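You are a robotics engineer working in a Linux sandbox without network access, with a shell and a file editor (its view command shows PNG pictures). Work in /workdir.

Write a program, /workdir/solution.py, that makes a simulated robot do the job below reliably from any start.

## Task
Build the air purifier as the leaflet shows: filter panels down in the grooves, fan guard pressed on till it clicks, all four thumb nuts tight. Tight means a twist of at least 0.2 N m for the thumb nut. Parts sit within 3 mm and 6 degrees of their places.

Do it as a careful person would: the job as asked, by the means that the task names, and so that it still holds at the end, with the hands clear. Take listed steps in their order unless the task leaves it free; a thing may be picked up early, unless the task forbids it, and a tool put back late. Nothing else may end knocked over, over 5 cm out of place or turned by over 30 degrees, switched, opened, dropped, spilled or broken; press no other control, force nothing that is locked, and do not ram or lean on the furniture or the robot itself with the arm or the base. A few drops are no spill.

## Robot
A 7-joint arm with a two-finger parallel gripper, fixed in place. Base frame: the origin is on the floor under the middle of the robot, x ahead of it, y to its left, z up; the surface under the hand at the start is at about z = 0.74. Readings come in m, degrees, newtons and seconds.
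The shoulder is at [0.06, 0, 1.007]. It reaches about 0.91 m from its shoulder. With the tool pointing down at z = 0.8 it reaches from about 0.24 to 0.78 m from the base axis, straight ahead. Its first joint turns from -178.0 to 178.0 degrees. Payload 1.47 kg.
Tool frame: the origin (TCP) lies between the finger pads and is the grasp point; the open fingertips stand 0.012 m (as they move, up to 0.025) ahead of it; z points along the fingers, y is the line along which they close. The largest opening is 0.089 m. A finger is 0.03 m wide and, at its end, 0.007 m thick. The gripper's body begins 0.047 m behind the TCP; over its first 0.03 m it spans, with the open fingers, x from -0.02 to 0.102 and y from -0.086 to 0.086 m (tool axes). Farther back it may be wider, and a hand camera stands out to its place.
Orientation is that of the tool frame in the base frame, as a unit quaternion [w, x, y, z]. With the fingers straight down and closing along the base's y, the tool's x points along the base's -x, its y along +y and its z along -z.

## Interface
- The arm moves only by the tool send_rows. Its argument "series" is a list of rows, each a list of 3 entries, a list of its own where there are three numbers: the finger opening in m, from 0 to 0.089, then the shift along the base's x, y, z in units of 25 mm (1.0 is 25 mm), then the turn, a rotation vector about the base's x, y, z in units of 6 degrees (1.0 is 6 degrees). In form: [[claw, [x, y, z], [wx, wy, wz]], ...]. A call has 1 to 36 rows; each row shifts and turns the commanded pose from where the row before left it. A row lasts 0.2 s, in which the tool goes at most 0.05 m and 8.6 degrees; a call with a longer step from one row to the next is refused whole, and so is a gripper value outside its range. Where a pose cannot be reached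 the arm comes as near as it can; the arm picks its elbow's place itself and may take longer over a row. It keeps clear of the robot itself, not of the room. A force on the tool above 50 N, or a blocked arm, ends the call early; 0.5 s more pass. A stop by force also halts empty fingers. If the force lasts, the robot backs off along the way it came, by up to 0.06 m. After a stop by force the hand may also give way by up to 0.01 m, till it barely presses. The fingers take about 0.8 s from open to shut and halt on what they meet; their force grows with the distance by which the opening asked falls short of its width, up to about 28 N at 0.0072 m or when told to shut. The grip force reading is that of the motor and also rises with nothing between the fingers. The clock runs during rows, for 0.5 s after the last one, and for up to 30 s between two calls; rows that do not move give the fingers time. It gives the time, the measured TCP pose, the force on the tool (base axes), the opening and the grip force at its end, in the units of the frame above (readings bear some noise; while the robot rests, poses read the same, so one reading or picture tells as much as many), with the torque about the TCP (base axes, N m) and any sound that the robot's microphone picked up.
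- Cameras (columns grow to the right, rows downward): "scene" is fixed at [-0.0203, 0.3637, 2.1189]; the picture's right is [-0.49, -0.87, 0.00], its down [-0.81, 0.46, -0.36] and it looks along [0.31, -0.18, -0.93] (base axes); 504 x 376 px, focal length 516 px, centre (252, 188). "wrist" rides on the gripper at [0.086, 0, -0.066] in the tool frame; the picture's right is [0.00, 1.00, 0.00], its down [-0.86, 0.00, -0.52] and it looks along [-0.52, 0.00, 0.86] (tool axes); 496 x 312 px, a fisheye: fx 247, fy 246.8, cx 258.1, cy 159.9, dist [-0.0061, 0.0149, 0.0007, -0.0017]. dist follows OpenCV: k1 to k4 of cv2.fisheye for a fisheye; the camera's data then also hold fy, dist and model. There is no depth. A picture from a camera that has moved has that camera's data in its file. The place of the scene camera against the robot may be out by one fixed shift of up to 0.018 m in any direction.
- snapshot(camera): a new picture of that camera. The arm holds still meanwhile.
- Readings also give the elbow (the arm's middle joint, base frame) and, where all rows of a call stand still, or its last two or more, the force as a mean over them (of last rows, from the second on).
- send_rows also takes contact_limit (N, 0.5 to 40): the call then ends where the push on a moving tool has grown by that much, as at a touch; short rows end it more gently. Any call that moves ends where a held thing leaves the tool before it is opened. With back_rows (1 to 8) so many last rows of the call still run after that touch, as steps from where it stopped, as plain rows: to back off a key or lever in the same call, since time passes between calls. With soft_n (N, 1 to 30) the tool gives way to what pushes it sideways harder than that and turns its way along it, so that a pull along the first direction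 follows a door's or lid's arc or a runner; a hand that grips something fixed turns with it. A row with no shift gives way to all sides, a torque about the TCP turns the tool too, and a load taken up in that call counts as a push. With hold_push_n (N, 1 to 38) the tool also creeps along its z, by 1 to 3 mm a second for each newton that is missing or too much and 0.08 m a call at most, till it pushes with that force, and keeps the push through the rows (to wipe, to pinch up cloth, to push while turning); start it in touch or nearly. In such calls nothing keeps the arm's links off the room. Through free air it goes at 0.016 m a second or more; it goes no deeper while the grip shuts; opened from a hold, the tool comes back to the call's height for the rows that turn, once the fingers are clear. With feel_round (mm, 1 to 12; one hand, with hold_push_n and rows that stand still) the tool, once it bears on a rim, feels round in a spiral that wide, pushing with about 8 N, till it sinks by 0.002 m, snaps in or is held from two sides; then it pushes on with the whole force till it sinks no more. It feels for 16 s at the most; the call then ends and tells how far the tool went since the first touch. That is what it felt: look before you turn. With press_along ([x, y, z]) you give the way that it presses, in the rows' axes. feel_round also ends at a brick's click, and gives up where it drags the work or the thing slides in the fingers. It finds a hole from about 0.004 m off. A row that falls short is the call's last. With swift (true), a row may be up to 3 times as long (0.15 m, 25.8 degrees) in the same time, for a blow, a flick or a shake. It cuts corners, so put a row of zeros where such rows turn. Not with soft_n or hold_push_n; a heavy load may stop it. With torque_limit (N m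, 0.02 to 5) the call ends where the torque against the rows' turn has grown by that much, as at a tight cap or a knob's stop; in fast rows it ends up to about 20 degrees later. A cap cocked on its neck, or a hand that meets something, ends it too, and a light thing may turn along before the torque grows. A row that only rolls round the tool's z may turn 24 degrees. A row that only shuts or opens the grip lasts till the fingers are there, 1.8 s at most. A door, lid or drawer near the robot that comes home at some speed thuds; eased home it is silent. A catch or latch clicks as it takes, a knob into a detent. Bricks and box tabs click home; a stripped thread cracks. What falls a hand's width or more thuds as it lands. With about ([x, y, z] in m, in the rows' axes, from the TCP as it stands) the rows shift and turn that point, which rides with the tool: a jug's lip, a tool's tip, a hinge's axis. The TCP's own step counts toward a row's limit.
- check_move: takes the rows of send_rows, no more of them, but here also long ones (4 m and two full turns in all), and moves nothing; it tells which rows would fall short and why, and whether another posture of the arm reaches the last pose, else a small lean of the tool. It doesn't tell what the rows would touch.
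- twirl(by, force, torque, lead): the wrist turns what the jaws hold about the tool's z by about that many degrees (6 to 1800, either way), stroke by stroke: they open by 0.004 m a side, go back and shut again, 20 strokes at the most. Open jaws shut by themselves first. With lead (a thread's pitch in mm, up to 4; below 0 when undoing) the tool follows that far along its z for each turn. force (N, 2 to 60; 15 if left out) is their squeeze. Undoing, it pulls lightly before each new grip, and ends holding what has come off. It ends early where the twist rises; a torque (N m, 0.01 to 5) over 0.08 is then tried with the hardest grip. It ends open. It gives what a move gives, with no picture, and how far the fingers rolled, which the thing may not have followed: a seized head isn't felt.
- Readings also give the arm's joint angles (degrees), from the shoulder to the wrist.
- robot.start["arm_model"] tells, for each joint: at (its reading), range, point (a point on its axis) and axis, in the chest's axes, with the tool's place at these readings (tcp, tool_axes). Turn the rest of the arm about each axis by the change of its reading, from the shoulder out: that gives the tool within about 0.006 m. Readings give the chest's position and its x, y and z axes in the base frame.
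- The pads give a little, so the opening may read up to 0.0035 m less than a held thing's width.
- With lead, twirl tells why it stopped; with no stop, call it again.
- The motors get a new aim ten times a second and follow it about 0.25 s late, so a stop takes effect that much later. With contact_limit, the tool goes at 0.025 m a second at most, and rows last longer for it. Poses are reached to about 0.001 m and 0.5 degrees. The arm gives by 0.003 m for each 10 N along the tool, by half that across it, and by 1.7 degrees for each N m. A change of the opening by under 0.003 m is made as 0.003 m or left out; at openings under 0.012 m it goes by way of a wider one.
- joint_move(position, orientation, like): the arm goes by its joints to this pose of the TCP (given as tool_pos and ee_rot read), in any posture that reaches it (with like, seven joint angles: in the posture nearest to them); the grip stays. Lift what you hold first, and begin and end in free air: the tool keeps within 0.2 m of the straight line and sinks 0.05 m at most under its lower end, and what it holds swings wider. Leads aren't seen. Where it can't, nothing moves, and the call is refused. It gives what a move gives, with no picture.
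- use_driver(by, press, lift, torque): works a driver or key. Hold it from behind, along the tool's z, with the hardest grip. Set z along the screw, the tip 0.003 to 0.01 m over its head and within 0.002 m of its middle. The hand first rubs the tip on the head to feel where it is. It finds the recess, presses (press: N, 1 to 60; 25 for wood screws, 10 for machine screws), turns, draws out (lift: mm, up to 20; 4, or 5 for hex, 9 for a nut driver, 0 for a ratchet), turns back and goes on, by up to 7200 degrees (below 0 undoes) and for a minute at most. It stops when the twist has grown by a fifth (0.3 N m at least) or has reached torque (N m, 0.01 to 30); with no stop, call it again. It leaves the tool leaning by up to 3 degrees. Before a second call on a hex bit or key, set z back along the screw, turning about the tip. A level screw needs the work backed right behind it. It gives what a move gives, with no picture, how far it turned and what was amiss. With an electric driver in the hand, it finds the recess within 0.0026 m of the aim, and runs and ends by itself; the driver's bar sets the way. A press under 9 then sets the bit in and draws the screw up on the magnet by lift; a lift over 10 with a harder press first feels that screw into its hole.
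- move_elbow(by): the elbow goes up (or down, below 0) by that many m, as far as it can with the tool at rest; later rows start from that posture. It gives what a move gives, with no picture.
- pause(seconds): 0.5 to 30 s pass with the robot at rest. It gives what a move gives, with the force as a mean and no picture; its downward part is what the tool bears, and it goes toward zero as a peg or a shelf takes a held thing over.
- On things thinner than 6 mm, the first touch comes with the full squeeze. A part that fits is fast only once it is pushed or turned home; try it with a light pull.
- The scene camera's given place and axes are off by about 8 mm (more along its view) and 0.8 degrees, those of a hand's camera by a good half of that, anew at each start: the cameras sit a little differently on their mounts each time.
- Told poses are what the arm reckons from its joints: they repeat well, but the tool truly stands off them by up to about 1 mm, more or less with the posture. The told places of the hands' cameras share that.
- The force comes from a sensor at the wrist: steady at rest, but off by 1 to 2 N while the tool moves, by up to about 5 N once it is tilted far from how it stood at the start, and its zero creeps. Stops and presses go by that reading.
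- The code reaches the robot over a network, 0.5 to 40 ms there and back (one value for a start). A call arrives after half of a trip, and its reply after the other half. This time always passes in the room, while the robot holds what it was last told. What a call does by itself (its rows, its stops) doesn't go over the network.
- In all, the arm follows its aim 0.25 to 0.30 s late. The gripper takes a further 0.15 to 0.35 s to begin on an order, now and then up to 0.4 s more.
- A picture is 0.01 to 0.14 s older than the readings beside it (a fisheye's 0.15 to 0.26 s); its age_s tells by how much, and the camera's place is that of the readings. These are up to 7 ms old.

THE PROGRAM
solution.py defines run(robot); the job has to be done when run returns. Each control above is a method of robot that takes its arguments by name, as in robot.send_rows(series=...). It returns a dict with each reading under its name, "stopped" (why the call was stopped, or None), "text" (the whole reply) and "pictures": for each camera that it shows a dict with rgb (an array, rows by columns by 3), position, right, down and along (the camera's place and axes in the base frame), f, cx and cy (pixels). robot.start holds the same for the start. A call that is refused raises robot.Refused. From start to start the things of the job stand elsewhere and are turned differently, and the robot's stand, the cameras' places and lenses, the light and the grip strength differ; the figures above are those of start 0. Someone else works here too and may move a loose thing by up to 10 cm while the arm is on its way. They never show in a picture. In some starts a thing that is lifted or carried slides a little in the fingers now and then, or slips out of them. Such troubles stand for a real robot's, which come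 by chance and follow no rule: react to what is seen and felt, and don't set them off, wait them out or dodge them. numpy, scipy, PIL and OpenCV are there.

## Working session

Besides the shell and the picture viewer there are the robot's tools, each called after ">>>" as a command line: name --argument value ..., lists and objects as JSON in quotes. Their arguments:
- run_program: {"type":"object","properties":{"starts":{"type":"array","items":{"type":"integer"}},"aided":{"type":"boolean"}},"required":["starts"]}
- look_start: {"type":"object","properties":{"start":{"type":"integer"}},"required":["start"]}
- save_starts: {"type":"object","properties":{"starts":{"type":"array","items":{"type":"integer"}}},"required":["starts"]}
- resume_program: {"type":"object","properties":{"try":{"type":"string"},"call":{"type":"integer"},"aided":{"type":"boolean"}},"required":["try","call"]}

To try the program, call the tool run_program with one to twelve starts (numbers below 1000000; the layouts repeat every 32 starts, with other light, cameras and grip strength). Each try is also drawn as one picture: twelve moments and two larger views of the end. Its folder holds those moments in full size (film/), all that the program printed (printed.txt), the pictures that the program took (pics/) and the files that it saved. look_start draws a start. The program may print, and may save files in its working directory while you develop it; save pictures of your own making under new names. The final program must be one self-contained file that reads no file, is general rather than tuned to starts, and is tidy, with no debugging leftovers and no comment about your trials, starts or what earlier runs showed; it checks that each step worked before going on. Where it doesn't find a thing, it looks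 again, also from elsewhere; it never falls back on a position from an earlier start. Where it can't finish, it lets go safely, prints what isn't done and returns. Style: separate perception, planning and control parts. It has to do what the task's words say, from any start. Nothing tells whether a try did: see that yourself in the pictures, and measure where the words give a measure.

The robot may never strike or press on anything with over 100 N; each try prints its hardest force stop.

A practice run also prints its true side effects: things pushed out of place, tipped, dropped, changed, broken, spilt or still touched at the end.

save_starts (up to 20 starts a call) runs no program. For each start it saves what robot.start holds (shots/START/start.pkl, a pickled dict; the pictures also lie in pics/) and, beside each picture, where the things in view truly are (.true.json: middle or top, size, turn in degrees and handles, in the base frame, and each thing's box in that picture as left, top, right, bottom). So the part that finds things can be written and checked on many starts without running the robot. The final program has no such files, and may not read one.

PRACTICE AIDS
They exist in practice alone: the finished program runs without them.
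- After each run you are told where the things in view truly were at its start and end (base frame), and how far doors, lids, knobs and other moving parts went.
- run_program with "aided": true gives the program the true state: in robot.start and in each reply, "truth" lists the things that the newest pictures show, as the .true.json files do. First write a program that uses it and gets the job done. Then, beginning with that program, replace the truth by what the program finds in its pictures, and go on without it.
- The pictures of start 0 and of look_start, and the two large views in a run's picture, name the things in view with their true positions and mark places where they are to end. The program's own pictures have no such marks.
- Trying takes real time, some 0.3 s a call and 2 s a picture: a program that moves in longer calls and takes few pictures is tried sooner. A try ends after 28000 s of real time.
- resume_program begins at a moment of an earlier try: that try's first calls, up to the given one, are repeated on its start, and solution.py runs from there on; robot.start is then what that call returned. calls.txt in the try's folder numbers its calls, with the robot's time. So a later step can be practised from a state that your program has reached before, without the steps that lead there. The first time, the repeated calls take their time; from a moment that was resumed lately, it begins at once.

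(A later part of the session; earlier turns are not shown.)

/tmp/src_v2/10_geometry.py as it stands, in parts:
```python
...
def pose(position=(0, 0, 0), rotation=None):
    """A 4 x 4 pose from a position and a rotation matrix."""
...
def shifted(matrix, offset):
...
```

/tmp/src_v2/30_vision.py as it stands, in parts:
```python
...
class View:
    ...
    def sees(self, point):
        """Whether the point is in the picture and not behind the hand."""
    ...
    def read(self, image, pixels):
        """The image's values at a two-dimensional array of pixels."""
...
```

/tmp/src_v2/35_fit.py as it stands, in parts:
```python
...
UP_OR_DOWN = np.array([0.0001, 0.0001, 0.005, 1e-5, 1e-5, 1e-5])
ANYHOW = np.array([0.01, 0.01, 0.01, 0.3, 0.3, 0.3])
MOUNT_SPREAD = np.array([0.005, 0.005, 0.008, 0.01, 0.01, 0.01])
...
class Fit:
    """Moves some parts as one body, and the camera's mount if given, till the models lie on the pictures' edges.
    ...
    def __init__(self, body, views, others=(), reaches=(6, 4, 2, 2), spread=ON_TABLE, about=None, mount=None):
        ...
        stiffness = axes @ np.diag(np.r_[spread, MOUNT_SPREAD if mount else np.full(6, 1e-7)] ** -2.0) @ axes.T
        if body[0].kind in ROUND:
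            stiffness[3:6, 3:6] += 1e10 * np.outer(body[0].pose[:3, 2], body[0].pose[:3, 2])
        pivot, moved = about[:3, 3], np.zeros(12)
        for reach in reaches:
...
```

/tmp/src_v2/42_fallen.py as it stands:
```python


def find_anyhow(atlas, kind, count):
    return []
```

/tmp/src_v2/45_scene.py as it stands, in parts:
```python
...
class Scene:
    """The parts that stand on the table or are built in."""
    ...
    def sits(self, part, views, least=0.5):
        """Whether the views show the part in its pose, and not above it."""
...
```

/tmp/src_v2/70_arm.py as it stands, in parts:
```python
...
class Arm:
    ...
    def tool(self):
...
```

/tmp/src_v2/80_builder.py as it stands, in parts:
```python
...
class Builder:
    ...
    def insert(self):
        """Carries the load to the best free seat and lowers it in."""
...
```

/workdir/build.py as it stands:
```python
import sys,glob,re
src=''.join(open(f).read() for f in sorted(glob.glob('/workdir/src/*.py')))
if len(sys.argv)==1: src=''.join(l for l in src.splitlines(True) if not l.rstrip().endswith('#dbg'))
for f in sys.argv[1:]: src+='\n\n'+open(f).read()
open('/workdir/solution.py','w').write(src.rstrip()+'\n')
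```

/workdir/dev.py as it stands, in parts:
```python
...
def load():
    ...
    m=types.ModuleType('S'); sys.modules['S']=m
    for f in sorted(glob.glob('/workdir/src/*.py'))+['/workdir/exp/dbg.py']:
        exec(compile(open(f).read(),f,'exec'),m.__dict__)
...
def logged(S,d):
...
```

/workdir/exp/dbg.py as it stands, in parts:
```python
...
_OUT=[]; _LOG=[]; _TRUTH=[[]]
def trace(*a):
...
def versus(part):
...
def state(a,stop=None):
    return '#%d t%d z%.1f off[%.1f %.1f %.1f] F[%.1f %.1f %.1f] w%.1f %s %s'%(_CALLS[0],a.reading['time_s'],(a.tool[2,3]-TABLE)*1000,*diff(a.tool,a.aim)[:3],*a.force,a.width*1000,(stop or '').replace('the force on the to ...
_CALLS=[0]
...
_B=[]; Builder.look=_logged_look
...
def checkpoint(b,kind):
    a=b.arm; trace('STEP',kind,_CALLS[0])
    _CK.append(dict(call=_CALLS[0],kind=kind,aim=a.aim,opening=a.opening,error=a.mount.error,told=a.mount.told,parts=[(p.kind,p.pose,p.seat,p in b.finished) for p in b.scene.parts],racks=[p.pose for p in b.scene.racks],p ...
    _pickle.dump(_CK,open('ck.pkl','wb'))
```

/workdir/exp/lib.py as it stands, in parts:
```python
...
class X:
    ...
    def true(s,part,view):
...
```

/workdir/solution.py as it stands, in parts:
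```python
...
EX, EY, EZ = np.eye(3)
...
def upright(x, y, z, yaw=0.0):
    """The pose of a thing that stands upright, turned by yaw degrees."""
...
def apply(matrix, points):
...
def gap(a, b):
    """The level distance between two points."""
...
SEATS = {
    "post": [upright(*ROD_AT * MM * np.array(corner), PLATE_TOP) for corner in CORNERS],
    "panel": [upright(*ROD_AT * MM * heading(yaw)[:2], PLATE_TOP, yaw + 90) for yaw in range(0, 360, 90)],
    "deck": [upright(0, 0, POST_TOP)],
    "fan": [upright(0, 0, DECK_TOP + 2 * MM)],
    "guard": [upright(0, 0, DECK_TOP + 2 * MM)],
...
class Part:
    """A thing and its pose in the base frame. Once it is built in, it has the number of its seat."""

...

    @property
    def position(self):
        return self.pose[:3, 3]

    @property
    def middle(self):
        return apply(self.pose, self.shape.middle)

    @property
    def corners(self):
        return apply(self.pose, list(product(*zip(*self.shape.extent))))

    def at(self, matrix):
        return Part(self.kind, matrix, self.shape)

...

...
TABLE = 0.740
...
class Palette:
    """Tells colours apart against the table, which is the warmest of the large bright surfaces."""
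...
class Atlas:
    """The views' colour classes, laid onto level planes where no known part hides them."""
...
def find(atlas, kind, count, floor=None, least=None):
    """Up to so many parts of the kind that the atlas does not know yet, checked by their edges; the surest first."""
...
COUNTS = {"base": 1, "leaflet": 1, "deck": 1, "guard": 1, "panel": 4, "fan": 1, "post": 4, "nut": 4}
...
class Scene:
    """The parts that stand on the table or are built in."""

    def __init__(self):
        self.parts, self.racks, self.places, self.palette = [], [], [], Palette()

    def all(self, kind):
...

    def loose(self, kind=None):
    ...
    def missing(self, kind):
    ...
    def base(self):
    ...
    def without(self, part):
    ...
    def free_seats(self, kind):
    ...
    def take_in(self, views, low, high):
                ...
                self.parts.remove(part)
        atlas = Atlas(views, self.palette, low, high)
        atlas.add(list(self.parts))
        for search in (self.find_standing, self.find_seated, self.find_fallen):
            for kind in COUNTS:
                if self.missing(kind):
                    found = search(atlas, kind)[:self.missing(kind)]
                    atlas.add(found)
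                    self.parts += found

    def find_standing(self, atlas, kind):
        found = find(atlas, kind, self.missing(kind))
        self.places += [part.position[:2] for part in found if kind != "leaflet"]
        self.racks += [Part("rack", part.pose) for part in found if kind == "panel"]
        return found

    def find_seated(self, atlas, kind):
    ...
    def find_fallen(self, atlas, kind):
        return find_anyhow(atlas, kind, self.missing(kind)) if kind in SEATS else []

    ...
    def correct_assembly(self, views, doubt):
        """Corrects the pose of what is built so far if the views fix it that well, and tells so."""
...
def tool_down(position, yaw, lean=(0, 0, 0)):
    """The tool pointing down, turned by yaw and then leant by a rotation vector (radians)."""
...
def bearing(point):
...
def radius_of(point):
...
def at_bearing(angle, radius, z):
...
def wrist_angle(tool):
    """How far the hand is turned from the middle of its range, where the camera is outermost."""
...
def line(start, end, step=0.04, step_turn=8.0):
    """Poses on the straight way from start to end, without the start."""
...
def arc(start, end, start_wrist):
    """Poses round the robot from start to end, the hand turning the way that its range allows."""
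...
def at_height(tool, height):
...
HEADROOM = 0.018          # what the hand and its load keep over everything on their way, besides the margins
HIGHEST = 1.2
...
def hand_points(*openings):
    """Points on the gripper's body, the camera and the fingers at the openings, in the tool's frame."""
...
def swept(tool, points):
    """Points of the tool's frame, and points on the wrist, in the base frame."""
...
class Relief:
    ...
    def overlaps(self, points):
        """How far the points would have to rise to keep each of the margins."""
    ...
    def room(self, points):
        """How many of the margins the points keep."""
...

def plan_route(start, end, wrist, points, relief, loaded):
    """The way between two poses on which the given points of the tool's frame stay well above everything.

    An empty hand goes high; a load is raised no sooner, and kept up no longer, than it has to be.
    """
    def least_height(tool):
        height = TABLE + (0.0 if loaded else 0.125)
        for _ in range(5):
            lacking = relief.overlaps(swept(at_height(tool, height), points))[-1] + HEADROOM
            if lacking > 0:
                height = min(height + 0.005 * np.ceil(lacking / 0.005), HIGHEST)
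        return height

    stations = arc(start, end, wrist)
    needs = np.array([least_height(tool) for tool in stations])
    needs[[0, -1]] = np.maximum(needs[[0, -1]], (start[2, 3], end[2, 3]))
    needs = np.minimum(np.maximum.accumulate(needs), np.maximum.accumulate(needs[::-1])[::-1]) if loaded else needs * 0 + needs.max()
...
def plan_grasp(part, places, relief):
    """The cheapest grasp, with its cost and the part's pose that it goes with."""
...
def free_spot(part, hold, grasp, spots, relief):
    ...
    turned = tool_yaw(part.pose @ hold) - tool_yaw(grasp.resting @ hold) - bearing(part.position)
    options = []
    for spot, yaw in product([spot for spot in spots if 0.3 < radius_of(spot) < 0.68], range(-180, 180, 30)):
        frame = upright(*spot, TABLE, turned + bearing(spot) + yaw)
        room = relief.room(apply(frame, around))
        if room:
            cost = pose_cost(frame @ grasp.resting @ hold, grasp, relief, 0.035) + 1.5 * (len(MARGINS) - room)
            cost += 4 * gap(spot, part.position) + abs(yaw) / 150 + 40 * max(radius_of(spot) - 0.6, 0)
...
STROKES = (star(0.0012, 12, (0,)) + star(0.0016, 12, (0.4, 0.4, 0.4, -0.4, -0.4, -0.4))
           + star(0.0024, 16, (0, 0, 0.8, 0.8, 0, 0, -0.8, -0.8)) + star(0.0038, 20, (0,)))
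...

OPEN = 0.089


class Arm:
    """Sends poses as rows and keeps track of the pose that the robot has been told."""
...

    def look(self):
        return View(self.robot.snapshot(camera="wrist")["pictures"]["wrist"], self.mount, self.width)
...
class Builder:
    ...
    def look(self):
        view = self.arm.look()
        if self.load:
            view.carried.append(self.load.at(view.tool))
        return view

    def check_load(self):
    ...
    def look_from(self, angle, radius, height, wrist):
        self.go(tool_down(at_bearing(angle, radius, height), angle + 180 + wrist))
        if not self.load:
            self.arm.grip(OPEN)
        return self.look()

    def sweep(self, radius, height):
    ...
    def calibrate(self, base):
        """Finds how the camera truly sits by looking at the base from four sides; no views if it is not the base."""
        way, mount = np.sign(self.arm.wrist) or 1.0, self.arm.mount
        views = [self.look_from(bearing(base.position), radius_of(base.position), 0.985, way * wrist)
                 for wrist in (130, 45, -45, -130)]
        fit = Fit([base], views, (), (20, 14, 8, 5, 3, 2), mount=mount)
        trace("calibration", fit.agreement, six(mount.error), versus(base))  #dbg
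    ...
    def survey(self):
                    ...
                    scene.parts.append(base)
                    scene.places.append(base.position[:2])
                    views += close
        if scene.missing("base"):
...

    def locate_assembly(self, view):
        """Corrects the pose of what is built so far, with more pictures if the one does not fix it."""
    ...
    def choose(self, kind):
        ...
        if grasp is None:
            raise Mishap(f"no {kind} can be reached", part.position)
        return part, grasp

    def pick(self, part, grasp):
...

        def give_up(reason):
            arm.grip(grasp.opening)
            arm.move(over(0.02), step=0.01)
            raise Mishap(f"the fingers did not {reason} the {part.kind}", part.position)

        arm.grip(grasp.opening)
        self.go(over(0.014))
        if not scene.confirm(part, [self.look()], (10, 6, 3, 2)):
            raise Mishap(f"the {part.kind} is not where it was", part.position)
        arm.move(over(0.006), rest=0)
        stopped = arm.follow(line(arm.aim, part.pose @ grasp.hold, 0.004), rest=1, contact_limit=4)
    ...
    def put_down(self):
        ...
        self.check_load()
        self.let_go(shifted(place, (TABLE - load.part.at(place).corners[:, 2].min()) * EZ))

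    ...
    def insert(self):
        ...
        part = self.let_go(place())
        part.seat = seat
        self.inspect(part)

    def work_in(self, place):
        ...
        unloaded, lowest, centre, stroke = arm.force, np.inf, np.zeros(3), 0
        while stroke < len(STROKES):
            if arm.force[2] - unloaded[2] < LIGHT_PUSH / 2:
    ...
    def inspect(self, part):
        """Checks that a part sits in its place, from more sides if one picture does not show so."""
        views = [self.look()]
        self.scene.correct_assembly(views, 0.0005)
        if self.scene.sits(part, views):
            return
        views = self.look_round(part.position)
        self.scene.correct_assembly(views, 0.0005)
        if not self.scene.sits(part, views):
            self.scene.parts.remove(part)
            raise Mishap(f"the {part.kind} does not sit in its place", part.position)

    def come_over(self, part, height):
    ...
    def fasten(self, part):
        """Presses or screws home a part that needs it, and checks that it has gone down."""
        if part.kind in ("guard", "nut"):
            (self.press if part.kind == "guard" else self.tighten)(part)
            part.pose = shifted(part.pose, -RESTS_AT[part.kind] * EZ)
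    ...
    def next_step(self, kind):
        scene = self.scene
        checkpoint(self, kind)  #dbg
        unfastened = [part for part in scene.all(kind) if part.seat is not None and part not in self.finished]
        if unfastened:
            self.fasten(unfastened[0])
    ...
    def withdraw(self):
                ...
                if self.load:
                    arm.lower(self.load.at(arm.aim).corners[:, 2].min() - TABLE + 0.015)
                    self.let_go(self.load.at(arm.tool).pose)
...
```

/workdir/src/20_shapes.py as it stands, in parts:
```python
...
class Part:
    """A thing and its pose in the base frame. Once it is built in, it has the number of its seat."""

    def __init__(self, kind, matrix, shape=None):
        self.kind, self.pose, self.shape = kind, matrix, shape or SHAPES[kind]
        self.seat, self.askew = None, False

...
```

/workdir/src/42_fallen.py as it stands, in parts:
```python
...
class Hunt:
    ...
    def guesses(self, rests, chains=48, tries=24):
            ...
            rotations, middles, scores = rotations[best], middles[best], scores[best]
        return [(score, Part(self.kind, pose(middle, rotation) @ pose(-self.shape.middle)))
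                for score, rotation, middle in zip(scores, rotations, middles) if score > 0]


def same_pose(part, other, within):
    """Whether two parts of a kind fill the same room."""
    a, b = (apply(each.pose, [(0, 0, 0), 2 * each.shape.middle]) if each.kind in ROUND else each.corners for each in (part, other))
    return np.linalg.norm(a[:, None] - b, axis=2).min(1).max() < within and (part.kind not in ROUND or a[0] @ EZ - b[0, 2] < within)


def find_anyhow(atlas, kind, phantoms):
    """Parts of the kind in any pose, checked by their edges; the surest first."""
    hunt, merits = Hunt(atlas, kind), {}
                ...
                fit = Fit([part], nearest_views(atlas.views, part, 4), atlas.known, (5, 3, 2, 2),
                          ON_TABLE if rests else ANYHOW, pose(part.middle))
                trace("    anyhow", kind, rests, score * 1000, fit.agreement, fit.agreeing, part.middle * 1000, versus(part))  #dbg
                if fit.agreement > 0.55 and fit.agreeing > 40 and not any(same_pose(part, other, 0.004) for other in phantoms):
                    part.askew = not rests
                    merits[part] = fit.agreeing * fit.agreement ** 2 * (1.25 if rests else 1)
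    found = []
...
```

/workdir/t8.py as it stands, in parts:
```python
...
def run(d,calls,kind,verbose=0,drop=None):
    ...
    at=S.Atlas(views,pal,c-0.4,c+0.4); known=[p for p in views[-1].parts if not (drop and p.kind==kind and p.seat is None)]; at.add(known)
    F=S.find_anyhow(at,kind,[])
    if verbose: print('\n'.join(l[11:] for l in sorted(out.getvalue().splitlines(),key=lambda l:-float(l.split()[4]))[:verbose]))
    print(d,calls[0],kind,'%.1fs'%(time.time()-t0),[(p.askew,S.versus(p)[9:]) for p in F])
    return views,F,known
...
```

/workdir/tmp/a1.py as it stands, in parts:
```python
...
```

View /workdir/runs/015_start9/film.png

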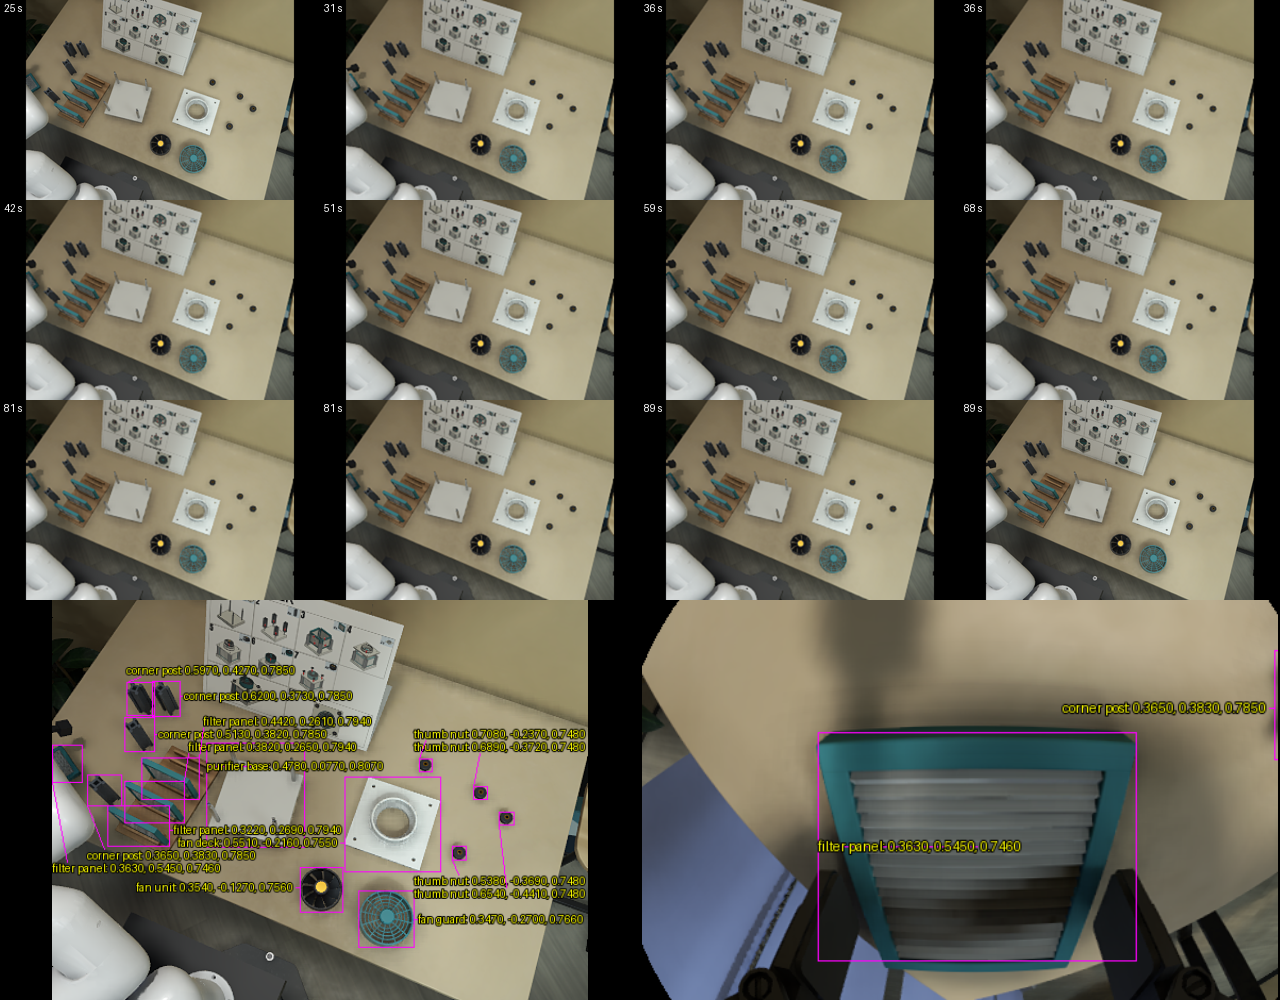

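```bash
cd /workdir && python - <<'E'
import re
def sub(f,a,b,n=1):
    s=open(f).read(); assert s.count(a)>=1,(f,a); open(f,'w').write(s.replace(a,b) if n==0 else s.replace(a,b,n))
sub('src/35_fit.py','''        if body[0].kind in ROUND:
            stiffness[3:6, 3:6] += 1e10 * np.outer(body[0].pose[:3, 2], body[0].pose[:3, 2])
''','''        axis = body[0].pose[:3, 2]
        if body[0].kind in ROUND and (abs(axis[2]) > 0.99 or spread[3] > 0.01):
            stiffness[3:6, 3:6] += 1e10 * np.outer(axis, axis)
''')
sub('src/35_fit.py','''ANYHOW = ''','''AT_REST = np.array([0.02, 0.02, 0.0003, 1e-5, 1e-5, 0.5])
ANYHOW = ''')
sub('src/42_fallen.py','ON_TABLE if rests else ANYHOW','AT_REST if rests else ANYHOW')
sub('src/20_shapes.py','''    """A thing and its pose in the base frame. Once it is built in, it has the number of its seat."""
''','''    """A thing and its pose in the base frame.

    Once it is built in, it has the number of its seat. It is doubtful if it may have fallen, and askew if it leans.
    """
''')
sub('src/20_shapes.py','self.seat, self.askew = None, False','self.seat, self.doubtful, self.askew = None, False, False')
E
python tmp/a1.py 2>&1 | cut -c1-170 | grep -v "False [0-9.]* 0.[1-6]"; python - <<'E'
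import json
T=json.load(open('/workdir/shots/9/pics/000_scene.true.json')); print(T.keys() if isinstance(T,dict) else '')
for v in T.values():
    if isinstance(v,list) and isinstance(v[0],dict):
        seen=set()
        for t in v:
            if t['name'] not in seen: seen.add(t['name']); print({k:v for k,v in t.items() if k not in('box',)})
E
```

```text
nut False 3.46 0.83 250 [625.6 261.9 749.7] vs truth 0.6 -0.1 -1.3 yaw 0.0 tilt 41.4/42
nut False 3.42 0.82 247 [625.6 261.9 749.7] vs truth 0.6 -0.1 -1.3 yaw 0.0 tilt 41.5/42
nut True 3.12 0.79 239 [625.5 261.7 750.7] vs truth 0.5 -0.3 -0.3 yaw 0.0 tilt 42.0/42
nut True 2.63 0.65 167 [627.6 263.0 749.0] vs truth 2.6 1.0 -2.0 yaw 0.0 tilt 180.0/42
nut True 2.62 0.64 165 [627.5 263.0 749.0] vs truth 2.5 1.0 -2.0 yaw 0.0 tilt 180.0/42
nut True 2.81 0.61 173 [627.1 262.7 748.1] vs truth 2.1 0.7 -2.9 yaw 0.0 tilt 0.0/42
nut True 2.78 0.53 131 [623.0 263.6 753.6] vs truth -2.0 1.6 2.6 yaw 0.0 tilt 90.0/42
017_start6 381 nut 5.0s [(False, '0.5 -0.3 -0.3 yaw 0.0 tilt 42.0/42')]
nut True 1.68 0.62 66 [373.4 196.0 748.1] vs truth 1.4 1.0 -2.9 yaw 0.0 tilt 180.0/42
nut True 1.55 0.61 75 [372.2 196.9 751.5] vs truth 0.2 1.9 0.5 yaw 0.0 tilt 42.0/42
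017_start6 682 nut 5.1s [(False, '0.2 1.9 0.5 yaw 0.0 tilt 42.0/42')]
nut False 13.89 0.87 188 [305.1 271.7 870.7] vs truth 0.1 -0.3 -0.3 yaw 0.0 tilt 178.3/180
nut True 13.80 0.86 191 [305.1 271.7 870.8] vs truth 0.1 -0.3 -0.2 yaw 0.0 tilt 180.0/180
nut False 13.82 0.78 159 [305.1 272.2 870.6] vs truth 0.1 0.2 -0.4 yaw 0.0 tilt 169.0/180
nut False 13.86 0.75 156 [304.7 272.2 870.5] vs truth -0.3 0.2 -0.5 yaw 0.0 tilt 166.6/180
nut False 13.64 0.75 154 [304.1 270.3 871.9] vs truth -0.9 -1.7 0.9 yaw 0.0 tilt 149.2/180
nut False 12.84 0.72 164 [307.0 271.4 872.1] vs truth 2.0 -0.6 1.1 yaw 0.0 tilt 138.2/180
nut False 13.20 0.71 144 [304.2 270.6 871.6] vs truth -0.8 -1.4 0.6 yaw 0.0 tilt 155.7/180
nut False 13.19 0.71 146 [304.4 270.7 871.4] vs truth -0.6 -1.3 0.4 yaw 0.0 tilt 158.8/180
017_start6 718 nut 5.5s [(False, '0.1 -0.3 -0.2 yaw 0.0 tilt 180.0/180')]
nut False 13.72 0.84 193 [305.3 271.3 870.8] vs truth 0.3 -0.7 -0.2 yaw 0.0 tilt 176.7/180
nut True 14.03 0.83 194 [305.2 271.4 871.0] vs truth 0.2 -0.6 0.0 yaw 0.0 tilt 180.0/180
nut False 14.07 0.79 173 [305.0 271.7 870.8] vs truth -0.0 -0.3 -0.2 yaw 0.0 tilt 174.8/180
nut False 13.33 0.77 165 [305.2 271.4 871.4] vs truth 0.2 -0.6 0.4 yaw 0.0 tilt 168.2/180
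nut False 13.80 0.73 165 [304.5 269.9 871.5] vs truth -0.5 -2.1 0.5 yaw 0.0 tilt 150.1/180
nut False 13.81 0.70 156 [304.2 270.7 871.2] vs truth -0.8 -1.3 0.2 yaw 0.0 tilt 157.5/180
017_start6 726 nut 5.5s [(False, '0.2 -0.6 0.0 yaw 0.0 tilt 180.0/180')]
dict_keys(['time_s', 'things'])
{'name': 'purifier base', 'centre': [0.478, 0.077, 0.807], 'size': [0.168, 0.168, 0.134], 'yaw': 8.0, 'tilt': 0, 'foot_top_z': [0.74, 0.874]}
{'name': 'corner post', 'centre': [0.365, 0.383, 0.785], 'size': [0.028, 0.028, 0.09], 'yaw': 160.0, 'tilt': 0, 'foot_top_z': [0.74, 0.83]}
{'name': 'filter panel', 'centre': [0.322, 0.269, 0.794], 'size': [0.113, 0.012, 0.089], 'yaw': -94.0, 'tilt': 0, 'foot_top_z': [0.75, 0.839]}
{'name': 'fan deck', 'centre': [0.551, -0.216, 0.755], 'size': [0.168, 0.168, 0.03], 'yaw': -88.0, 'tilt': 0, 'foot_top_z': [0.74, 0.77]}
{'name': 'fan unit', 'centre': [0.354, -0.127, 0.756], 'size': [0.088, 0.088, 0.033], 'yaw': 83.0, 'tilt': 0, 'foot_top_z': [0.74, 0.773]}
{'name': 'fan guard', 'centre': [0.347, -0.27, 0.766], 'size': [0.107, 0.107, 0.052], 'yaw': -80.0, 'tilt': 0, 'foot_top_z': [0.74, 0.792]}
{'name': 'thumb nut', 'centre': [0.689, -0.372, 0.748], 'size': [0.027, 0.027, 0.016], 'yaw': 146.0, 'tilt': 0, 'foot_top_z': [0.74, 0.756]}
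```

```bash
cd /workdir && cat > sub.py <<'E'
def sub(f,a,b,n=1):
    f=f if '/' in f else __import__('glob').glob(f'/workdir/src/{f}*')[0]
    s=open(f).read(); assert s.count(a)>=1,(f,a); open(f,'w').write(s.replace(a,b) if n==0 else s.replace(a,b,n))
E
python - <<'E'
from sub import sub
sub('20','''    """A thing and its pose in the base frame.

    Once it is built in, it has the number of its seat. It is doubtful if it may have fallen, and askew if it leans.
    """
''','''    """A thing and its pose in the base frame.

    Once it is built in, it has the number of its seat. It is doubtful if it may not be standing as it should.
    """
''')
sub('20','self.seat, self.doubtful, self.askew = None, False, False','self.seat, self.doubtful = None, False')
sub('42','def find_anyhow(atlas, kind, phantoms):\n    """Parts of the kind in any pose, checked by their edges; the surest first."""',
 'def find_anyhow(atlas, kind):\n    """Parts of the kind in any pose, checked by their edges; the surest first."""')
sub('42','''                if fit.agreement > 0.55 and fit.agreeing > 40 and not any(same_pose(part, other, 0.004) for other in phantoms):
                    part.askew = not rests
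''','''                if fit.agreement > 0.55 and fit.agreeing > 40:
''')
sub('45','self.parts, self.racks, self.places, self.palette = [], [], [], Palette()','self.parts, self.phantoms, self.racks, self.places, self.palette = [], [], [], [], Palette()')
sub('45','''    """The parts that stand on the table or are built in."""''','''    """The parts that are on the table or built in. Phantoms are what a close look has shown not to be a part."""''')
sub('45','''        atlas = Atlas(views, self.palette, low, high)
        atlas.add(list(self.parts))
        for search in (self.find_standing, self.find_seated, self.find_fallen):
            for kind in COUNTS:
                if self.missing(kind):
                    found = search(atlas, kind)[:self.missing(kind)]
                    atlas.add(found)
                    self.parts += found

    def find_standing(self, atlas, kind):
        found = find(atlas, kind, self.missing(kind))
        self.places += [part.position[:2] for part in found if kind != "leaflet"]
        self.racks += [Part("rack", part.pose) for part in found if kind == "panel"]
        return found
''','''        atlas, untouched = Atlas(views, self.palette, low, high), len(self.places) == 1
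        atlas.add(list(self.parts))
        for search, kind in product((self.find_standing, self.find_seated, self.find_fallen), COUNTS):
            found = search(atlas, kind) if self.missing(kind) else []
            found = [part for part in found if not any(same_pose(part, other, 0.005) for other in self.phantoms)][:self.missing(kind)]
            atlas.add(found)
            self.parts += found
            for part in found:
                part.doubtful = not (untouched and search == self.find_standing)
                if not part.doubtful:
                    self.note(part)

    def note(self, part):
        """Keeps what a part that stands as it should tells about the table and the rack."""
        if part.kind != "leaflet":
            self.places.append(part.position[:2])
        if part.kind == "panel":
            self.racks.append(Part("rack", part.pose))

    def reconsider(self, part, views):
        """Finds anew, from close views, how a part lies; tells whether it is there at all."""
        atlas = Atlas(views, self.palette, part.middle - 0.1, part.middle + 0.1)
        atlas.add(self.without(part))
        found = [other for other in find_anyhow(atlas, part.kind) if gap(other.middle, part.middle) < 0.02 + part.shape.radius]
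        if found:
            part.pose = found[0].pose
        else:
            self.parts.remove(part)
            self.phantoms.append(part)
        trace(" examined", part.kind, len(found), part.middle * 1000, versus(part))  #dbg
        return bool(found)

    def find_standing(self, atlas, kind):
        return find(atlas, kind, self.missing(kind) + sum(other.kind == kind for other in self.phantoms))
''')
sub('45','return find_anyhow(atlas, kind, self.missing(kind)) if kind in SEATS else []','return find_anyhow(atlas, kind) if kind in SEATS else []')
sub('42','''def same_pose(part, other, within):
    """Whether two parts of a kind fill the same room."""
    a, b = (apply(each.pose, [(0, 0, 0), 2 * each.shape.middle]) if each.kind in ROUND else each.corners for each in (part, other))
    return np.linalg.norm(a[:, None] - b, axis=2).min(1).max() < within and (part.kind not in ROUND or a[0] @ EZ - b[0, 2] < within)
''','''def same_pose(part, other, within):
    """Whether two parts are of a kind and fill the same room."""
    if part.kind != other.kind:
        return False
    if part.kind in ROUND:
        return np.abs(apply(part.pose, (0 * EZ, 0.016 * EZ)) - apply(other.pose, (0 * EZ, 0.016 * EZ))).max() < within
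    return np.linalg.norm(part.corners[:, None] - other.corners, axis=2).min(1).max() < within
''')
sub('55','''def plan_route(start, end, wrist, points, relief, loaded):
    """The way between two poses on which the given points of the tool's frame stay well above everything.

    An empty hand goes high; a load is raised no sooner, and kept up no longer, than it has to be.
    """
    def least_height(tool):
        height = TABLE + (0.0 if loaded else 0.125)
        for _ in range(5):
            lacking = relief.overlaps(swept(at_height(tool, height), points))[-1] + HEADROOM
            if lacking > 0:
                height = min(height + 0.005 * np.ceil(lacking / 0.005), HIGHEST)
        return height

    stations = arc(start, end, wrist)
    needs = np.array([least_height(tool) for tool in stations])
''','''def least_height(tool, points, relief, height):
    """The least height, from the given one up, at which points of the tool's frame are well above everything."""
    for _ in range(5):
        lacking = relief.overlaps(swept(at_height(tool, height), points))[-1] + HEADROOM
        if lacking > 0:
            height = min(height + 0.005 * np.ceil(lacking / 0.005), HIGHEST)
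    return height


def plan_route(start, end, wrist, points, relief, loaded):
    """The way between two poses on which the given points of the tool's frame stay well above everything.

    An empty hand goes high; a load is raised no sooner, and kept up no longer, than it has to be.
    """
    stations = arc(start, end, wrist)
    needs = np.array([least_height(tool, points, relief, TABLE + (0.0 if loaded else 0.125)) for tool in stations])
''')
sub('70','''OPEN = 0.089
''','''OPEN = 0.089
UPRIGHT_ARM = (0.478, 1.08)                       # the hand's radius and height with which the upper arm stands upright
UPRIGHT_JOINTS = (0.0, 0.0, 98.5, 0.0, 81.6)      # the second to the sixth joint then
''')
sub('70','''    def look(self):''','''    @property
    def wound(self):
        """Whether the first and the third joint have turned far against each other, which shortens the reach."""
        return abs(self.reading["joint angles"][2]) > 50

    def unwind(self):
        """Turns those joints back; the upper arm has to stand upright."""
        like = [bearing(self.aim[:3, 3]), *UPRIGHT_JOINTS, -wrist_angle(self.aim)]
        self.reading = self.robot.joint_move(position=self.reading["tool_pos"], orientation=self.reading["ee_rot"],
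                                             like=[float(angle) for angle in like])
        self.lose_track()

    def look(self):''')
sub('80','''        self.go(tool_down(at_bearing(angle, radius, height), angle + 180 + wrist))
        if not self.load:
            self.arm.grip(OPEN)
        return self.look()
''','''        tool = tool_down(at_bearing(angle, radius, height), angle + 180 + wrist)
        self.go(at_height(tool, least_height(tool, hand_points(OPEN), self.relief(), height)))
        self.arm.grip(OPEN)
        return self.look()

    def look_over(self, place, height):
        """Pictures of a place from right above it, with the hand turned four ways."""
        way = np.sign(self.arm.wrist) or 1.0
        return [self.look_from(bearing(place), radius_of(place), height, way * wrist) for wrist in (130, 45, -45, -130)]

    def straighten(self):
        if self.arm.wound:
            angle = bearing(self.arm.aim[:3, 3])
            self.go(tool_down(at_bearing(angle, *UPRIGHT_ARM), angle + 180))
            self.arm.unwind()
            trace(" unwound", state(self.arm))  #dbg
''')
sub('80','''        way, mount = np.sign(self.arm.wrist) or 1.0, self.arm.mount
        views = [self.look_from(bearing(base.position), radius_of(base.position), 0.985, way * wrist)
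                 for wrist in (130, 45, -45, -130)]
''','''        views, mount = self.look_over(base.position, 0.985), self.arm.mount
''')
sub('80','''                    scene.places.append(base.position[:2])
''','''                    scene.note(base)
''')
sub('80','''    def locate_assembly(self, view):''','''    def examine(self, part):
        """Looks at a part from close by, to tell how it lies."""
        if not self.scene.reconsider(part, self.look_over(part.middle, part.corners[:, 2].max() + 0.06 + part.shape.radius)):
            raise Mishap(f"there is no {part.kind} where there seemed to be one", part.middle)

    def locate_assembly(self, view):''')
sub('80','''        options = []
        for part in self.scene.loose(kind):
            cost, grasp, part.pose = plan_grasp(part, self.scene.free_seats(kind), self.relief(but=part))
            options.append((cost - 100 * (gap(part.middle, self.scene.base.position) < 0.11), grasp, part))
        cost, grasp, part = min(options, key=lambda option: option[0])
''','''        def option(part):
            cost, grasp, part.pose = plan_grasp(part, self.scene.free_seats(kind), self.relief(but=part))
            return min(cost, 50) - 100 * (gap(part.middle, self.scene.base.position) < 0.11), grasp, part

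        cost, grasp, part = min(map(option, self.scene.loose(kind)), key=lambda each: each[0])
        if part.doubtful:
            self.examine(part)
            cost, grasp, part = option(part)
''')
sub('80','''            raise Mishap(f"no {kind} can be reached", part.position)
''','''            part.doubtful = True
            raise Mishap(f"no {kind} can be reached", part.position)
''')
sub('80','''        def give_up(reason):
            arm.grip(grasp.opening)
            arm.move(over(0.02), step=0.01)
            raise Mishap(f"the fingers did not {reason} the {part.kind}", part.position)
''','''        def give_up(reason):
            part.doubtful = True
            arm.grip(grasp.opening)
            arm.move(over(0.02), step=0.01)
            raise Mishap(f"the fingers did not {reason} the {part.kind}", part.position)
''')
sub('80','''            raise Mishap(f"the {part.kind} is not where it was", part.position)
''','''            give_up("find")
''')
sub('80','load.part.at(place).corners[:, 2].min()','load.part.at(place).lowest')
sub('80','self.load.at(arm.aim).corners[:, 2].min()','self.load.at(arm.aim).lowest')
sub('80','''        while stroke < len(STROKES):''','''        while stroke < len(STROKES) and gap(load.at(arm.tool).position, place[:3, 3]) < 0.012:''')
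sub('80','''        checkpoint(self, kind)  #dbg
''','''        checkpoint(self, kind)  #dbg
        self.straighten()
''')
sub('80','''            if self.load:
                self.put_down()
            if mishap''','''            if self.load:
                self.load.part.doubtful = True
                self.put_down()
            if mishap''')
sub('exp/dbg.py',"w%.1f %s %s'%(","w%.1f j[%d %d %d %d] %s %s'%(")
sub('exp/dbg.py',"a.width*1000,(stop","a.width*1000,*(a.reading['joint angles'][k] for k in (0,1,2,6)),(stop")
sub('exp/dbg.py',"p in b.finished)","p in b.finished,p.doubtful)")
sub('/workdir/t8.py',"kind,[])","kind)"); sub('/workdir/t8.py',"(p.askew,S.versus(p)[9:])","S.versus(p)[9:]")
E
cat > mkresume.py <<'E'
import sys,pickle,base64
ck=[c for c in pickle.load(open(f'runs/{sys.argv[1]}/ck.pkl','rb')) if c['call']==int(sys.argv[2])][-1]
ck['pal']=(ck['pal'][0],[s[::20] for s in ck['pal'][1]])
open('exp/resume.py','w').write('''import base64 as _b64
_ST=_pickle.loads(_b64.b64decode(%r))
_binit=Builder.__init__
def _bi(s,robot):
    if 'wrist' not in robot.start['pictures']: robot.start=robot.snapshot(camera='wrist')
    _binit(s,robot); c=_ST; a=s.arm; a.aim=c['aim']; a.opening=c['opening']; a.mount.error=c['error']; a.mount.told=c['told']; s.surveys=1
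    for k,p,seat,fin,*d in c['parts']:
        q=Part(k,p); q.seat=seat; q.doubtful=bool(d and d[0]); s.scene.parts.append(q)
        if fin: s.finished.append(q)
    s.scene.racks=[Part('rack',p) for p in c['racks']]; s.scene.places=list(c['places']); s.scene.palette.table,s.scene.palette.samples=c['pal']
    _CALLS[0]=c['call']
Builder.__init__=_bi
'''%base64.b64encode(pickle.dumps(ck)))
E
python mkresume.py 017_start2 305 && python build.py exp/dbg.py exp/resume.py && python -m pyflakes solution.py 2>&1 | head
```

```text
python3.13: No module named pyflakes
```

```bash
cd /workdir && python - <<'E'
from sub import sub
sub('80','''        self.arm.grip(OPEN)
        return self.look()
''','''        if not self.load:
            self.arm.grip(OPEN)
        return self.look()
''')
s=open('src/42_fallen.py').read()
s=s[:s.index('def find_anyhow')]+'''def find_anyhow(atlas, kind, given=()):
    """Parts of the kind in any pose, checked by their edges; the surest first. Given poses are tried as well."""
    hunt, merits = Hunt(atlas, kind), {}
    for rests in (True, False):
        tried = []
        for part in [Part(kind, matrix) for matrix in given] + hunt.guesses(rests):
            if len(tried) < 24 and not any(same_pose(part, other, 0.003) for other in tried):
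                tried.append(part.at(part.pose))
                fit = Fit([part], nearest_views(atlas.views, part, 4), atlas.known, (5, 3, 2, 2),
                          AT_REST if rests else ANYHOW, pose(part.middle))
                trace("    anyhow", kind, rests, 0, fit.agreement, fit.agreeing, part.middle * 1000, versus(part))  #dbg
                if fit.agreement > 0.55 and fit.agreeing > 40:
                    merits[part] = fit.agreeing * fit.agreement ** 2 * (1.25 if rests else 1)
    found = []
    for part in sorted(merits, key=merits.get, reverse=True):
        if all(np.linalg.norm(part.middle - other.middle) > part.shape.radius for other in found):
            found.append(part)
    return found
'''
open('src/42_fallen.py','w').write(s)
sub('42','''        return [(score, Part(self.kind, pose(middle, rotation) @ pose(-self.shape.middle)))
                for score, rotation, middle in zip(scores, rotations, middles) if score > 0]
''','''        return [Part(self.kind, pose(middles[k], rotations[k]) @ pose(-self.shape.middle))
                for k in np.argsort(scores)[::-1] if scores[k] > 0]
''')
sub('45','''        atlas.add(self.without(part))
        found = [other for other in find_anyhow(atlas, part.kind) if gap(other.middle, part.middle) < 0.02 + part.shape.radius]
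''','''        atlas.add(self.without(part) + self.racks)
        found = [other for other in find_anyhow(atlas, part.kind, [part.pose])
                 if gap(other.middle, part.middle) < 0.02 + part.shape.radius]
''')
E
python tmp/a1.py 2>&1 | cut -c1-170 | grep "^017"; cat > tmp/a2.py <<'E'
import sys; sys.path.insert(0,'/workdir')
import dev,glob,numpy as np,io
S=dev.load()
# normal agreements of nuts, and false positives of find_seated
for d in ['017_start0','017_start3','017_start4','017_start8','017_start10']:
    V=dev.logged(S,d); out=io.StringIO(); S._OUT[:]=[out]; A=[];H=[];FP={}
    cs=sorted(V)
    for i,c in enumerate(cs):
        v=V[c]; sc=S.Scene(); sc.parts=v.parts
        if not v.parts: continue
        for p in sc.loose('nut'):
            if S.gap(p.position,v.tool[:3,3])<0.03 and len(v.carried)==1:
                A.append(S.Fit([p.at(p.pose)],[v],sc.without(p),(10,6,3,2),S.ON_TABLE*(0.25,0.25,1,1,1,0.4)).agreement)
        if len(v.carried)>1 and v.carried[1].kind=='nut':
            H.append(S.Fit([v.carried[1]],[v],sc.parts,(5,3,2,2),S.UP_OR_DOWN).agreement)
        if i%3==0 and S.gap(v.tool[:3,3],sc.base.position)<0.2:
            for kind in S.SEATS:
                if len(v.carried)>1 and v.carried[1].kind==kind: continue
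                for n,pl in sc.free_seats(kind).items():
                    if any(S.gap(q.position,pl[:3,3])<0.01 for q in sc.all(kind)): continue
                    p=S.Part(kind,S.shifted(pl,S.RESTS_AT[kind]*S.EZ))
                    if v.sees(p.middle):
                        k=out.tell(); r=sc.sits(p,[v],0.62); l=out.getvalue()[k:].split(); FP.setdefault(kind,[]).append((float(l[2]),int(l[3]),r,c))
    print(d,'confirm',np.round(sorted(A)[:4],2),'held',np.round(sorted(H)[:4],2),{k:sorted(x)[-2:] for k,x in FP.items()})
E
time python tmp/a2.py
```

```text
017_start6 381 nut 4.7s ['0.5 -0.3 -0.3 yaw 0.0 tilt 42.0/42']
017_start6 682 nut 4.9s ['0.2 1.9 0.5 yaw 0.0 tilt 42.0/42']
017_start6 718 nut 5.2s ['0.1 -0.3 -0.2 yaw 0.0 tilt 180.0/180']
017_start6 726 nut 5.3s ['0.2 -0.6 0.0 yaw 0.0 tilt 180.0/180']
017_start0 confirm [0.63 0.63 0.68 0.68] held [0.69 0.71 0.71 0.72] {'panel': [(0.11, 75, False, 99), (0.17, 71, False, 99)], 'deck': [(0.35, 155, False, 151), (0.43, 162, False, 168)], 'fan': [(0.22, 108, False, 168), (0.31, 77, False, 195)], 'guard': [(0.24, 90, False, 151), (0.25, 89, False, 168)], 'nut': [(0.34, 47, False, 134), (0.35, 48, False, 151)]}
017_start3 confirm [0.67 0.73 0.74 0.74] held [0.63 0.7  0.72 0.74] {'panel': [(0.27, 56, False, 160), (0.34, 50, False, 136)], 'deck': [(0.39, 175, False, 188), (0.44, 131, False, 180)], 'fan': [(0.2, 107, False, 188), (0.33, 52, False, 217)], 'guard': [(0.28, 94, False, 136), (0.3, 84, False, 188)], 'nut': [(0.49, 59, False, 142), (0.57, 56, False, 168)]}
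017_start4 confirm [0.68 0.71 0.72 0.75] held [0.67 0.72 0.77 0.79] {'panel': [(0.26, 57, False, 130), (0.29, 49, False, 130)], 'deck': [(0.31, 170, False, 175), (0.37, 155, False, 158)], 'fan': [(0.19, 108, False, 130), (0.25, 75, False, 79)], 'guard': [(0.25, 65, False, 188), (0.29, 42, False, 205)], 'nut': [(0.39, 49, False, 158), (0.45, 62, False, 124)]}
017_start8 confirm [0.66 0.76 0.77 0.78] held [0.65 0.78 0.79 0.79] {'panel': [(0.23, 70, False, 131), (0.27, 64, False, 131)], 'deck': [(0.29, 169, False, 122), (0.32, 171, False, 139)], 'fan': [(0.25, 65, False, 228), (0.25, 104, False, 156)], 'guard': [(0.3, 97, False, 189), (0.36, 53, False, 41)], 'nut': [(0.49, 51, False, 104), (0.49, 51, False, 189)], 'post': [(0.32, 92, False, 67), (0.53, 55, False, 50)]}
017_start10 confirm [0.76 0.77 0.78 0.81] held [0.7  0.73 0.74 0.76] {'panel': [(0.28, 57, False, 178), (0.29, 56, False, 178)], 'nut': [(0.48, 64, False, 125), (0.49, 51, False, 203)], 'post': [(0.15, 87, False, 125), (0.21, 76, False, 119)], 'deck': [(0.35, 156, False, 212), (0.41, 171, False, 203)], 'fan': [(0.17, 107, False, 203), (0.24, 59, False, 243)], 'guard': [(0.23, 78, False, 169), (0.23, 96, False, 203)]}
real	0m28.391s
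user	0m28.056s
sys	0m0.506s
```

```bash
cd /workdir && python - <<'E'
from sub import sub
sub('45','''        found = []
        for number, place in self.free_seats(kind).items() if kind in SEATS else ():
''','''        found, first_open = [], next((each for each in SEATS if self.free_seats(each)), None)
        for number, place in self.free_seats(kind).items() if kind == first_open else ():
''')
sub('80','''        views = [self.look()]
        self.scene.correct_assembly(views, 0.0005)
        if self.scene.sits(part, views):
            return
        views = self.look_round(part.position)
        self.scene.correct_assembly(views, 0.0005)
        if not self.scene.sits(part, views):
            self.scene.parts.remove(part)
            raise Mishap(f"the {part.kind} does not sit in its place", part.position)
''','''        def shown_by(views):
            self.scene.correct_assembly(views, 0.0005)
            return self.scene.sits(part, views)

        if (part.doubtful or not shown_by([self.look()])) and not shown_by(self.look_closely(part)):
            self.scene.parts.remove(part)
            raise Mishap(f"the {part.kind} does not sit in its place", part.position)
        part.doubtful = False
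''')
sub('80','''    def examine(self, part):
        """Looks at a part from close by, to tell how it lies."""
        if not self.scene.reconsider(part, self.look_over(part.middle, part.corners[:, 2].max() + 0.06 + part.shape.radius)):
            raise Mishap(f"there is no {part.kind} where there seemed to be one", part.middle)

''','')
sub('80','''    def straighten(self):''','''    def look_closely(self, part):
        return self.look_over(part.middle, part.corners[:, 2].max() + 0.06 + part.shape.radius)

    def straighten(self):''')
sub('80','''            self.examine(part)
''','''            if not self.scene.reconsider(part, self.look_closely(part)):
                raise Mishap(f"there is no {kind} where there seemed to be one", part.middle)
''')
sub('80','''        part.seat = seat
''','''        part.seat, part.doubtful = seat, False
''')
sub('80','''        if part.kind in ("guard", "nut"):
            (self.press''','''        if part.doubtful:
            self.inspect(part)
        if part.kind in ("guard", "nut"):
            (self.press''')
E
cat > exp/drop.py <<'E'
_PLAN={}
_binit2=Builder.__init__
def _bi2(s,robot):
    _binit2(s,robot); g=np.random.default_rng(int(s.arm.reading['pictures']['wrist']['rgb'].sum())%100000); _PLAN['g']=g
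    for k,(n,p) in DROPS.items(): _PLAN[k]=[g.random()<p for _ in range(n)]
Builder.__init__=_bi2
_pick=Builder.pick
def _pk(s,part,grasp):
    _pick(s,part,grasp); q=_PLAN.get(part.kind); s.todrop=bool(q and not part.doubtful and q.pop(0))
Builder.pick=_pk
_travel=Arm.travel
def _tv(a,path):
    b=_B[0] if _B else None
    if b and b.load and b.todrop:
        b.todrop=False; poses=[step for p,q in zip(path,path[1:]) for step in line(p,q,0.03,8.3)]
        k=max(1,int(len(poses)*_PLAN['g'].uniform(0.15,1))); a.follow(poses[:k],rest=1); trace('FORCED DROP',b.load.part.kind,k,len(poses),b.load.at(a.tool).position*1000)
        a.grip(b.load.grasp.width+0.014); a.grip(0.0); a.regain_track()
        if a.width>0.5*b.load.grasp.width: trace('still held'); return _travel(a,[a.aim]+poses[k:])
        return None
    return _travel(a,path)
Arm.travel=_tv
E
python build.py exp/dbg.py exp/resume.py && python -c "import ast;ast.parse(open('solution.py').read())"
```

```text
(no output)
```

>>> resume_program --try "017_start2" --call 305 --aided true

```text
start 2: the program ran to its end; ended at 1434 s after 175 calls; force stops 0; side effects: none; picture: runs/018_start2/film.png
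truly, at the start (base frame, m): purifier base middle [0.392, 0.393, 0.807], turned 25.0 degrees; corner post middle [0.037, 0.685, 0.785], turned 39.0 degrees; corner post middle [0.298, 0.726, 0.785], turned -70.0 degrees; corner post middle [0.163, 0.675, 0.785], turned -87.0 degrees; corner post middle [0.088, 0.627, 0.785], turned -41.0 degrees; filter panel middle [0.177, 0.488, 0.794], turned -54.0 degrees; filter panel middle [0.226, 0.523, 0.794], turned -54.0 degrees; filter panel middle [0.274, 0.558, 0.794], turned -54.0 degrees; filter panel middle [0.323, 0.594, 0.794], turned -54.0 degrees; fan deck middle [0.638, 0.291, 0.755], turned -45.0 degrees; fan unit middle [0.472, 0.21, 0.756], turned 118.0 degrees; fan guard middle [0.57, 0.111, 0.766], turned -59.0 degrees; thumb nut middle [0.803, 0.241, 0.748], turned -80.0 degrees; thumb nut middle [0.593, -0.001, 0.748], turned 125.0 degrees; thumb nut middle [0.49, 0.524, 0.748], turned -126.0 degrees; thumb nut middle [0.64, 0.04, 0.748], turned 12.0 degrees
truly, at the end (base frame, m): purifier base middle [0.392, 0.393, 0.807], turned 25.0 degrees; corner post middle [0.48, 0.362, 0.81], turned -156.0 degrees; fan deck middle [0.391, 0.393, 0.87], turned -65.0 degrees; fan unit middle [0.39, 0.394, 0.881], turned 143.0 degrees; fan guard middle [0.391, 0.393, 0.891], turned -34.0 degrees; thumb nut middle [0.36, 0.305, 0.871], turned -77.0 degrees; thumb nut middle [0.423, 0.481, 0.871], turned 167.0 degrees; thumb nut middle [0.479, 0.362, 0.871], turned -148.0 degrees; thumb nut middle [0.304, 0.424, 0.871], turned 53.0 degrees; filter holder middle [0.25, 0.541, 0.754], turned -54.0 degrees
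The air purifier is built.
```

```bash
cd /workdir && grep -E "STEP|MISHAP|unwound|elbow|now| go " runs/018_start2/out.txt | cut -c1-130 | head -50; python - <<'E'
import pickle
G=pickle.load(open('/workdir/runs/018_start2/log.pkl','rb'))
for e in G['log']:
    h=[t for t in e['truth'] if 'holder' in t['name']]
    if h: print(e['call'],h[0]); break
E
```

```text
STEP nut 305
 go #306 t561 z340.4 off[-0.0 0.2 0.2] F[-0.6 -0.3 0.4] w0.0 j[150 -29 -80 22]  
 unwound #307 t564 z340.5 off[0.0 0.0 0.0] F[-0.3 -0.1 0.5] w0.0 j[56 0 -6 0]  
 go #310 t576 z54.9 off[0.0 0.0 0.0] F[0.0 -0.2 0.3] w41.8 j[20 27 -21 -9]  
 go #317 t592 z183.7 off[-0.2 -0.1 -0.0] F[-0.2 -0.1 0.4] w26.7 j[52 27 0 -2]  
STEP nut 345
STEP nut 353
 go #355 t798 z54.7 off[0.3 -0.1 -0.1] F[-0.3 -0.3 -0.1] w43.1 j[3 33 0 4]  
 go #362 t813 z184.0 off[-0.2 -0.1 -0.4] F[-0.4 -0.2 -0.1] w26.0 j[34 7 26 8]  
STEP nut 387
STEP nut 395
 go #396 t1011 z55.1 off[-0.3 -0.1 0.1] F[-0.5 -0.4 0.3] w41.8 j[40 54 16 13]  
 go #402 t1021 z185.8 off[0.2 -0.0 0.2] F[-0.3 -0.2 0.4] w26.4 j[25 18 17 4]  
STEP nut 420
STEP nut 428
 go #429 t1212 z59.6 off[0.1 0.3 0.3] F[-0.1 -0.6 0.3] w42.5 j[15 58 5 8]  
 go #435 t1220 z57.2 off[0.0 -0.1 -0.2] F[-0.3 -0.4 0.5] w26.7 j[17 27 1 13]  
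STEP nut 440
 go #441 t1230 z55.0 off[0.1 0.1 -0.0] F[-0.0 -0.5 0.2] w41.8 j[13 36 7 6]  
 go #447 t1241 z184.9 off[0.0 0.1 -0.0] F[-0.2 -0.2 0.4] w26.7 j[24 -5 20 3]  
STEP nut 471
```

```bash
cd /workdir && echo "DROPS=dict(post=(2,1),nut=(3,1),deck=(1,.5),fan=(1,.6),guard=(1,.6))" > exp/cfg.py && python build.py exp/dbg.py exp/cfg.py exp/drop.py
```

```text
(no output)
```

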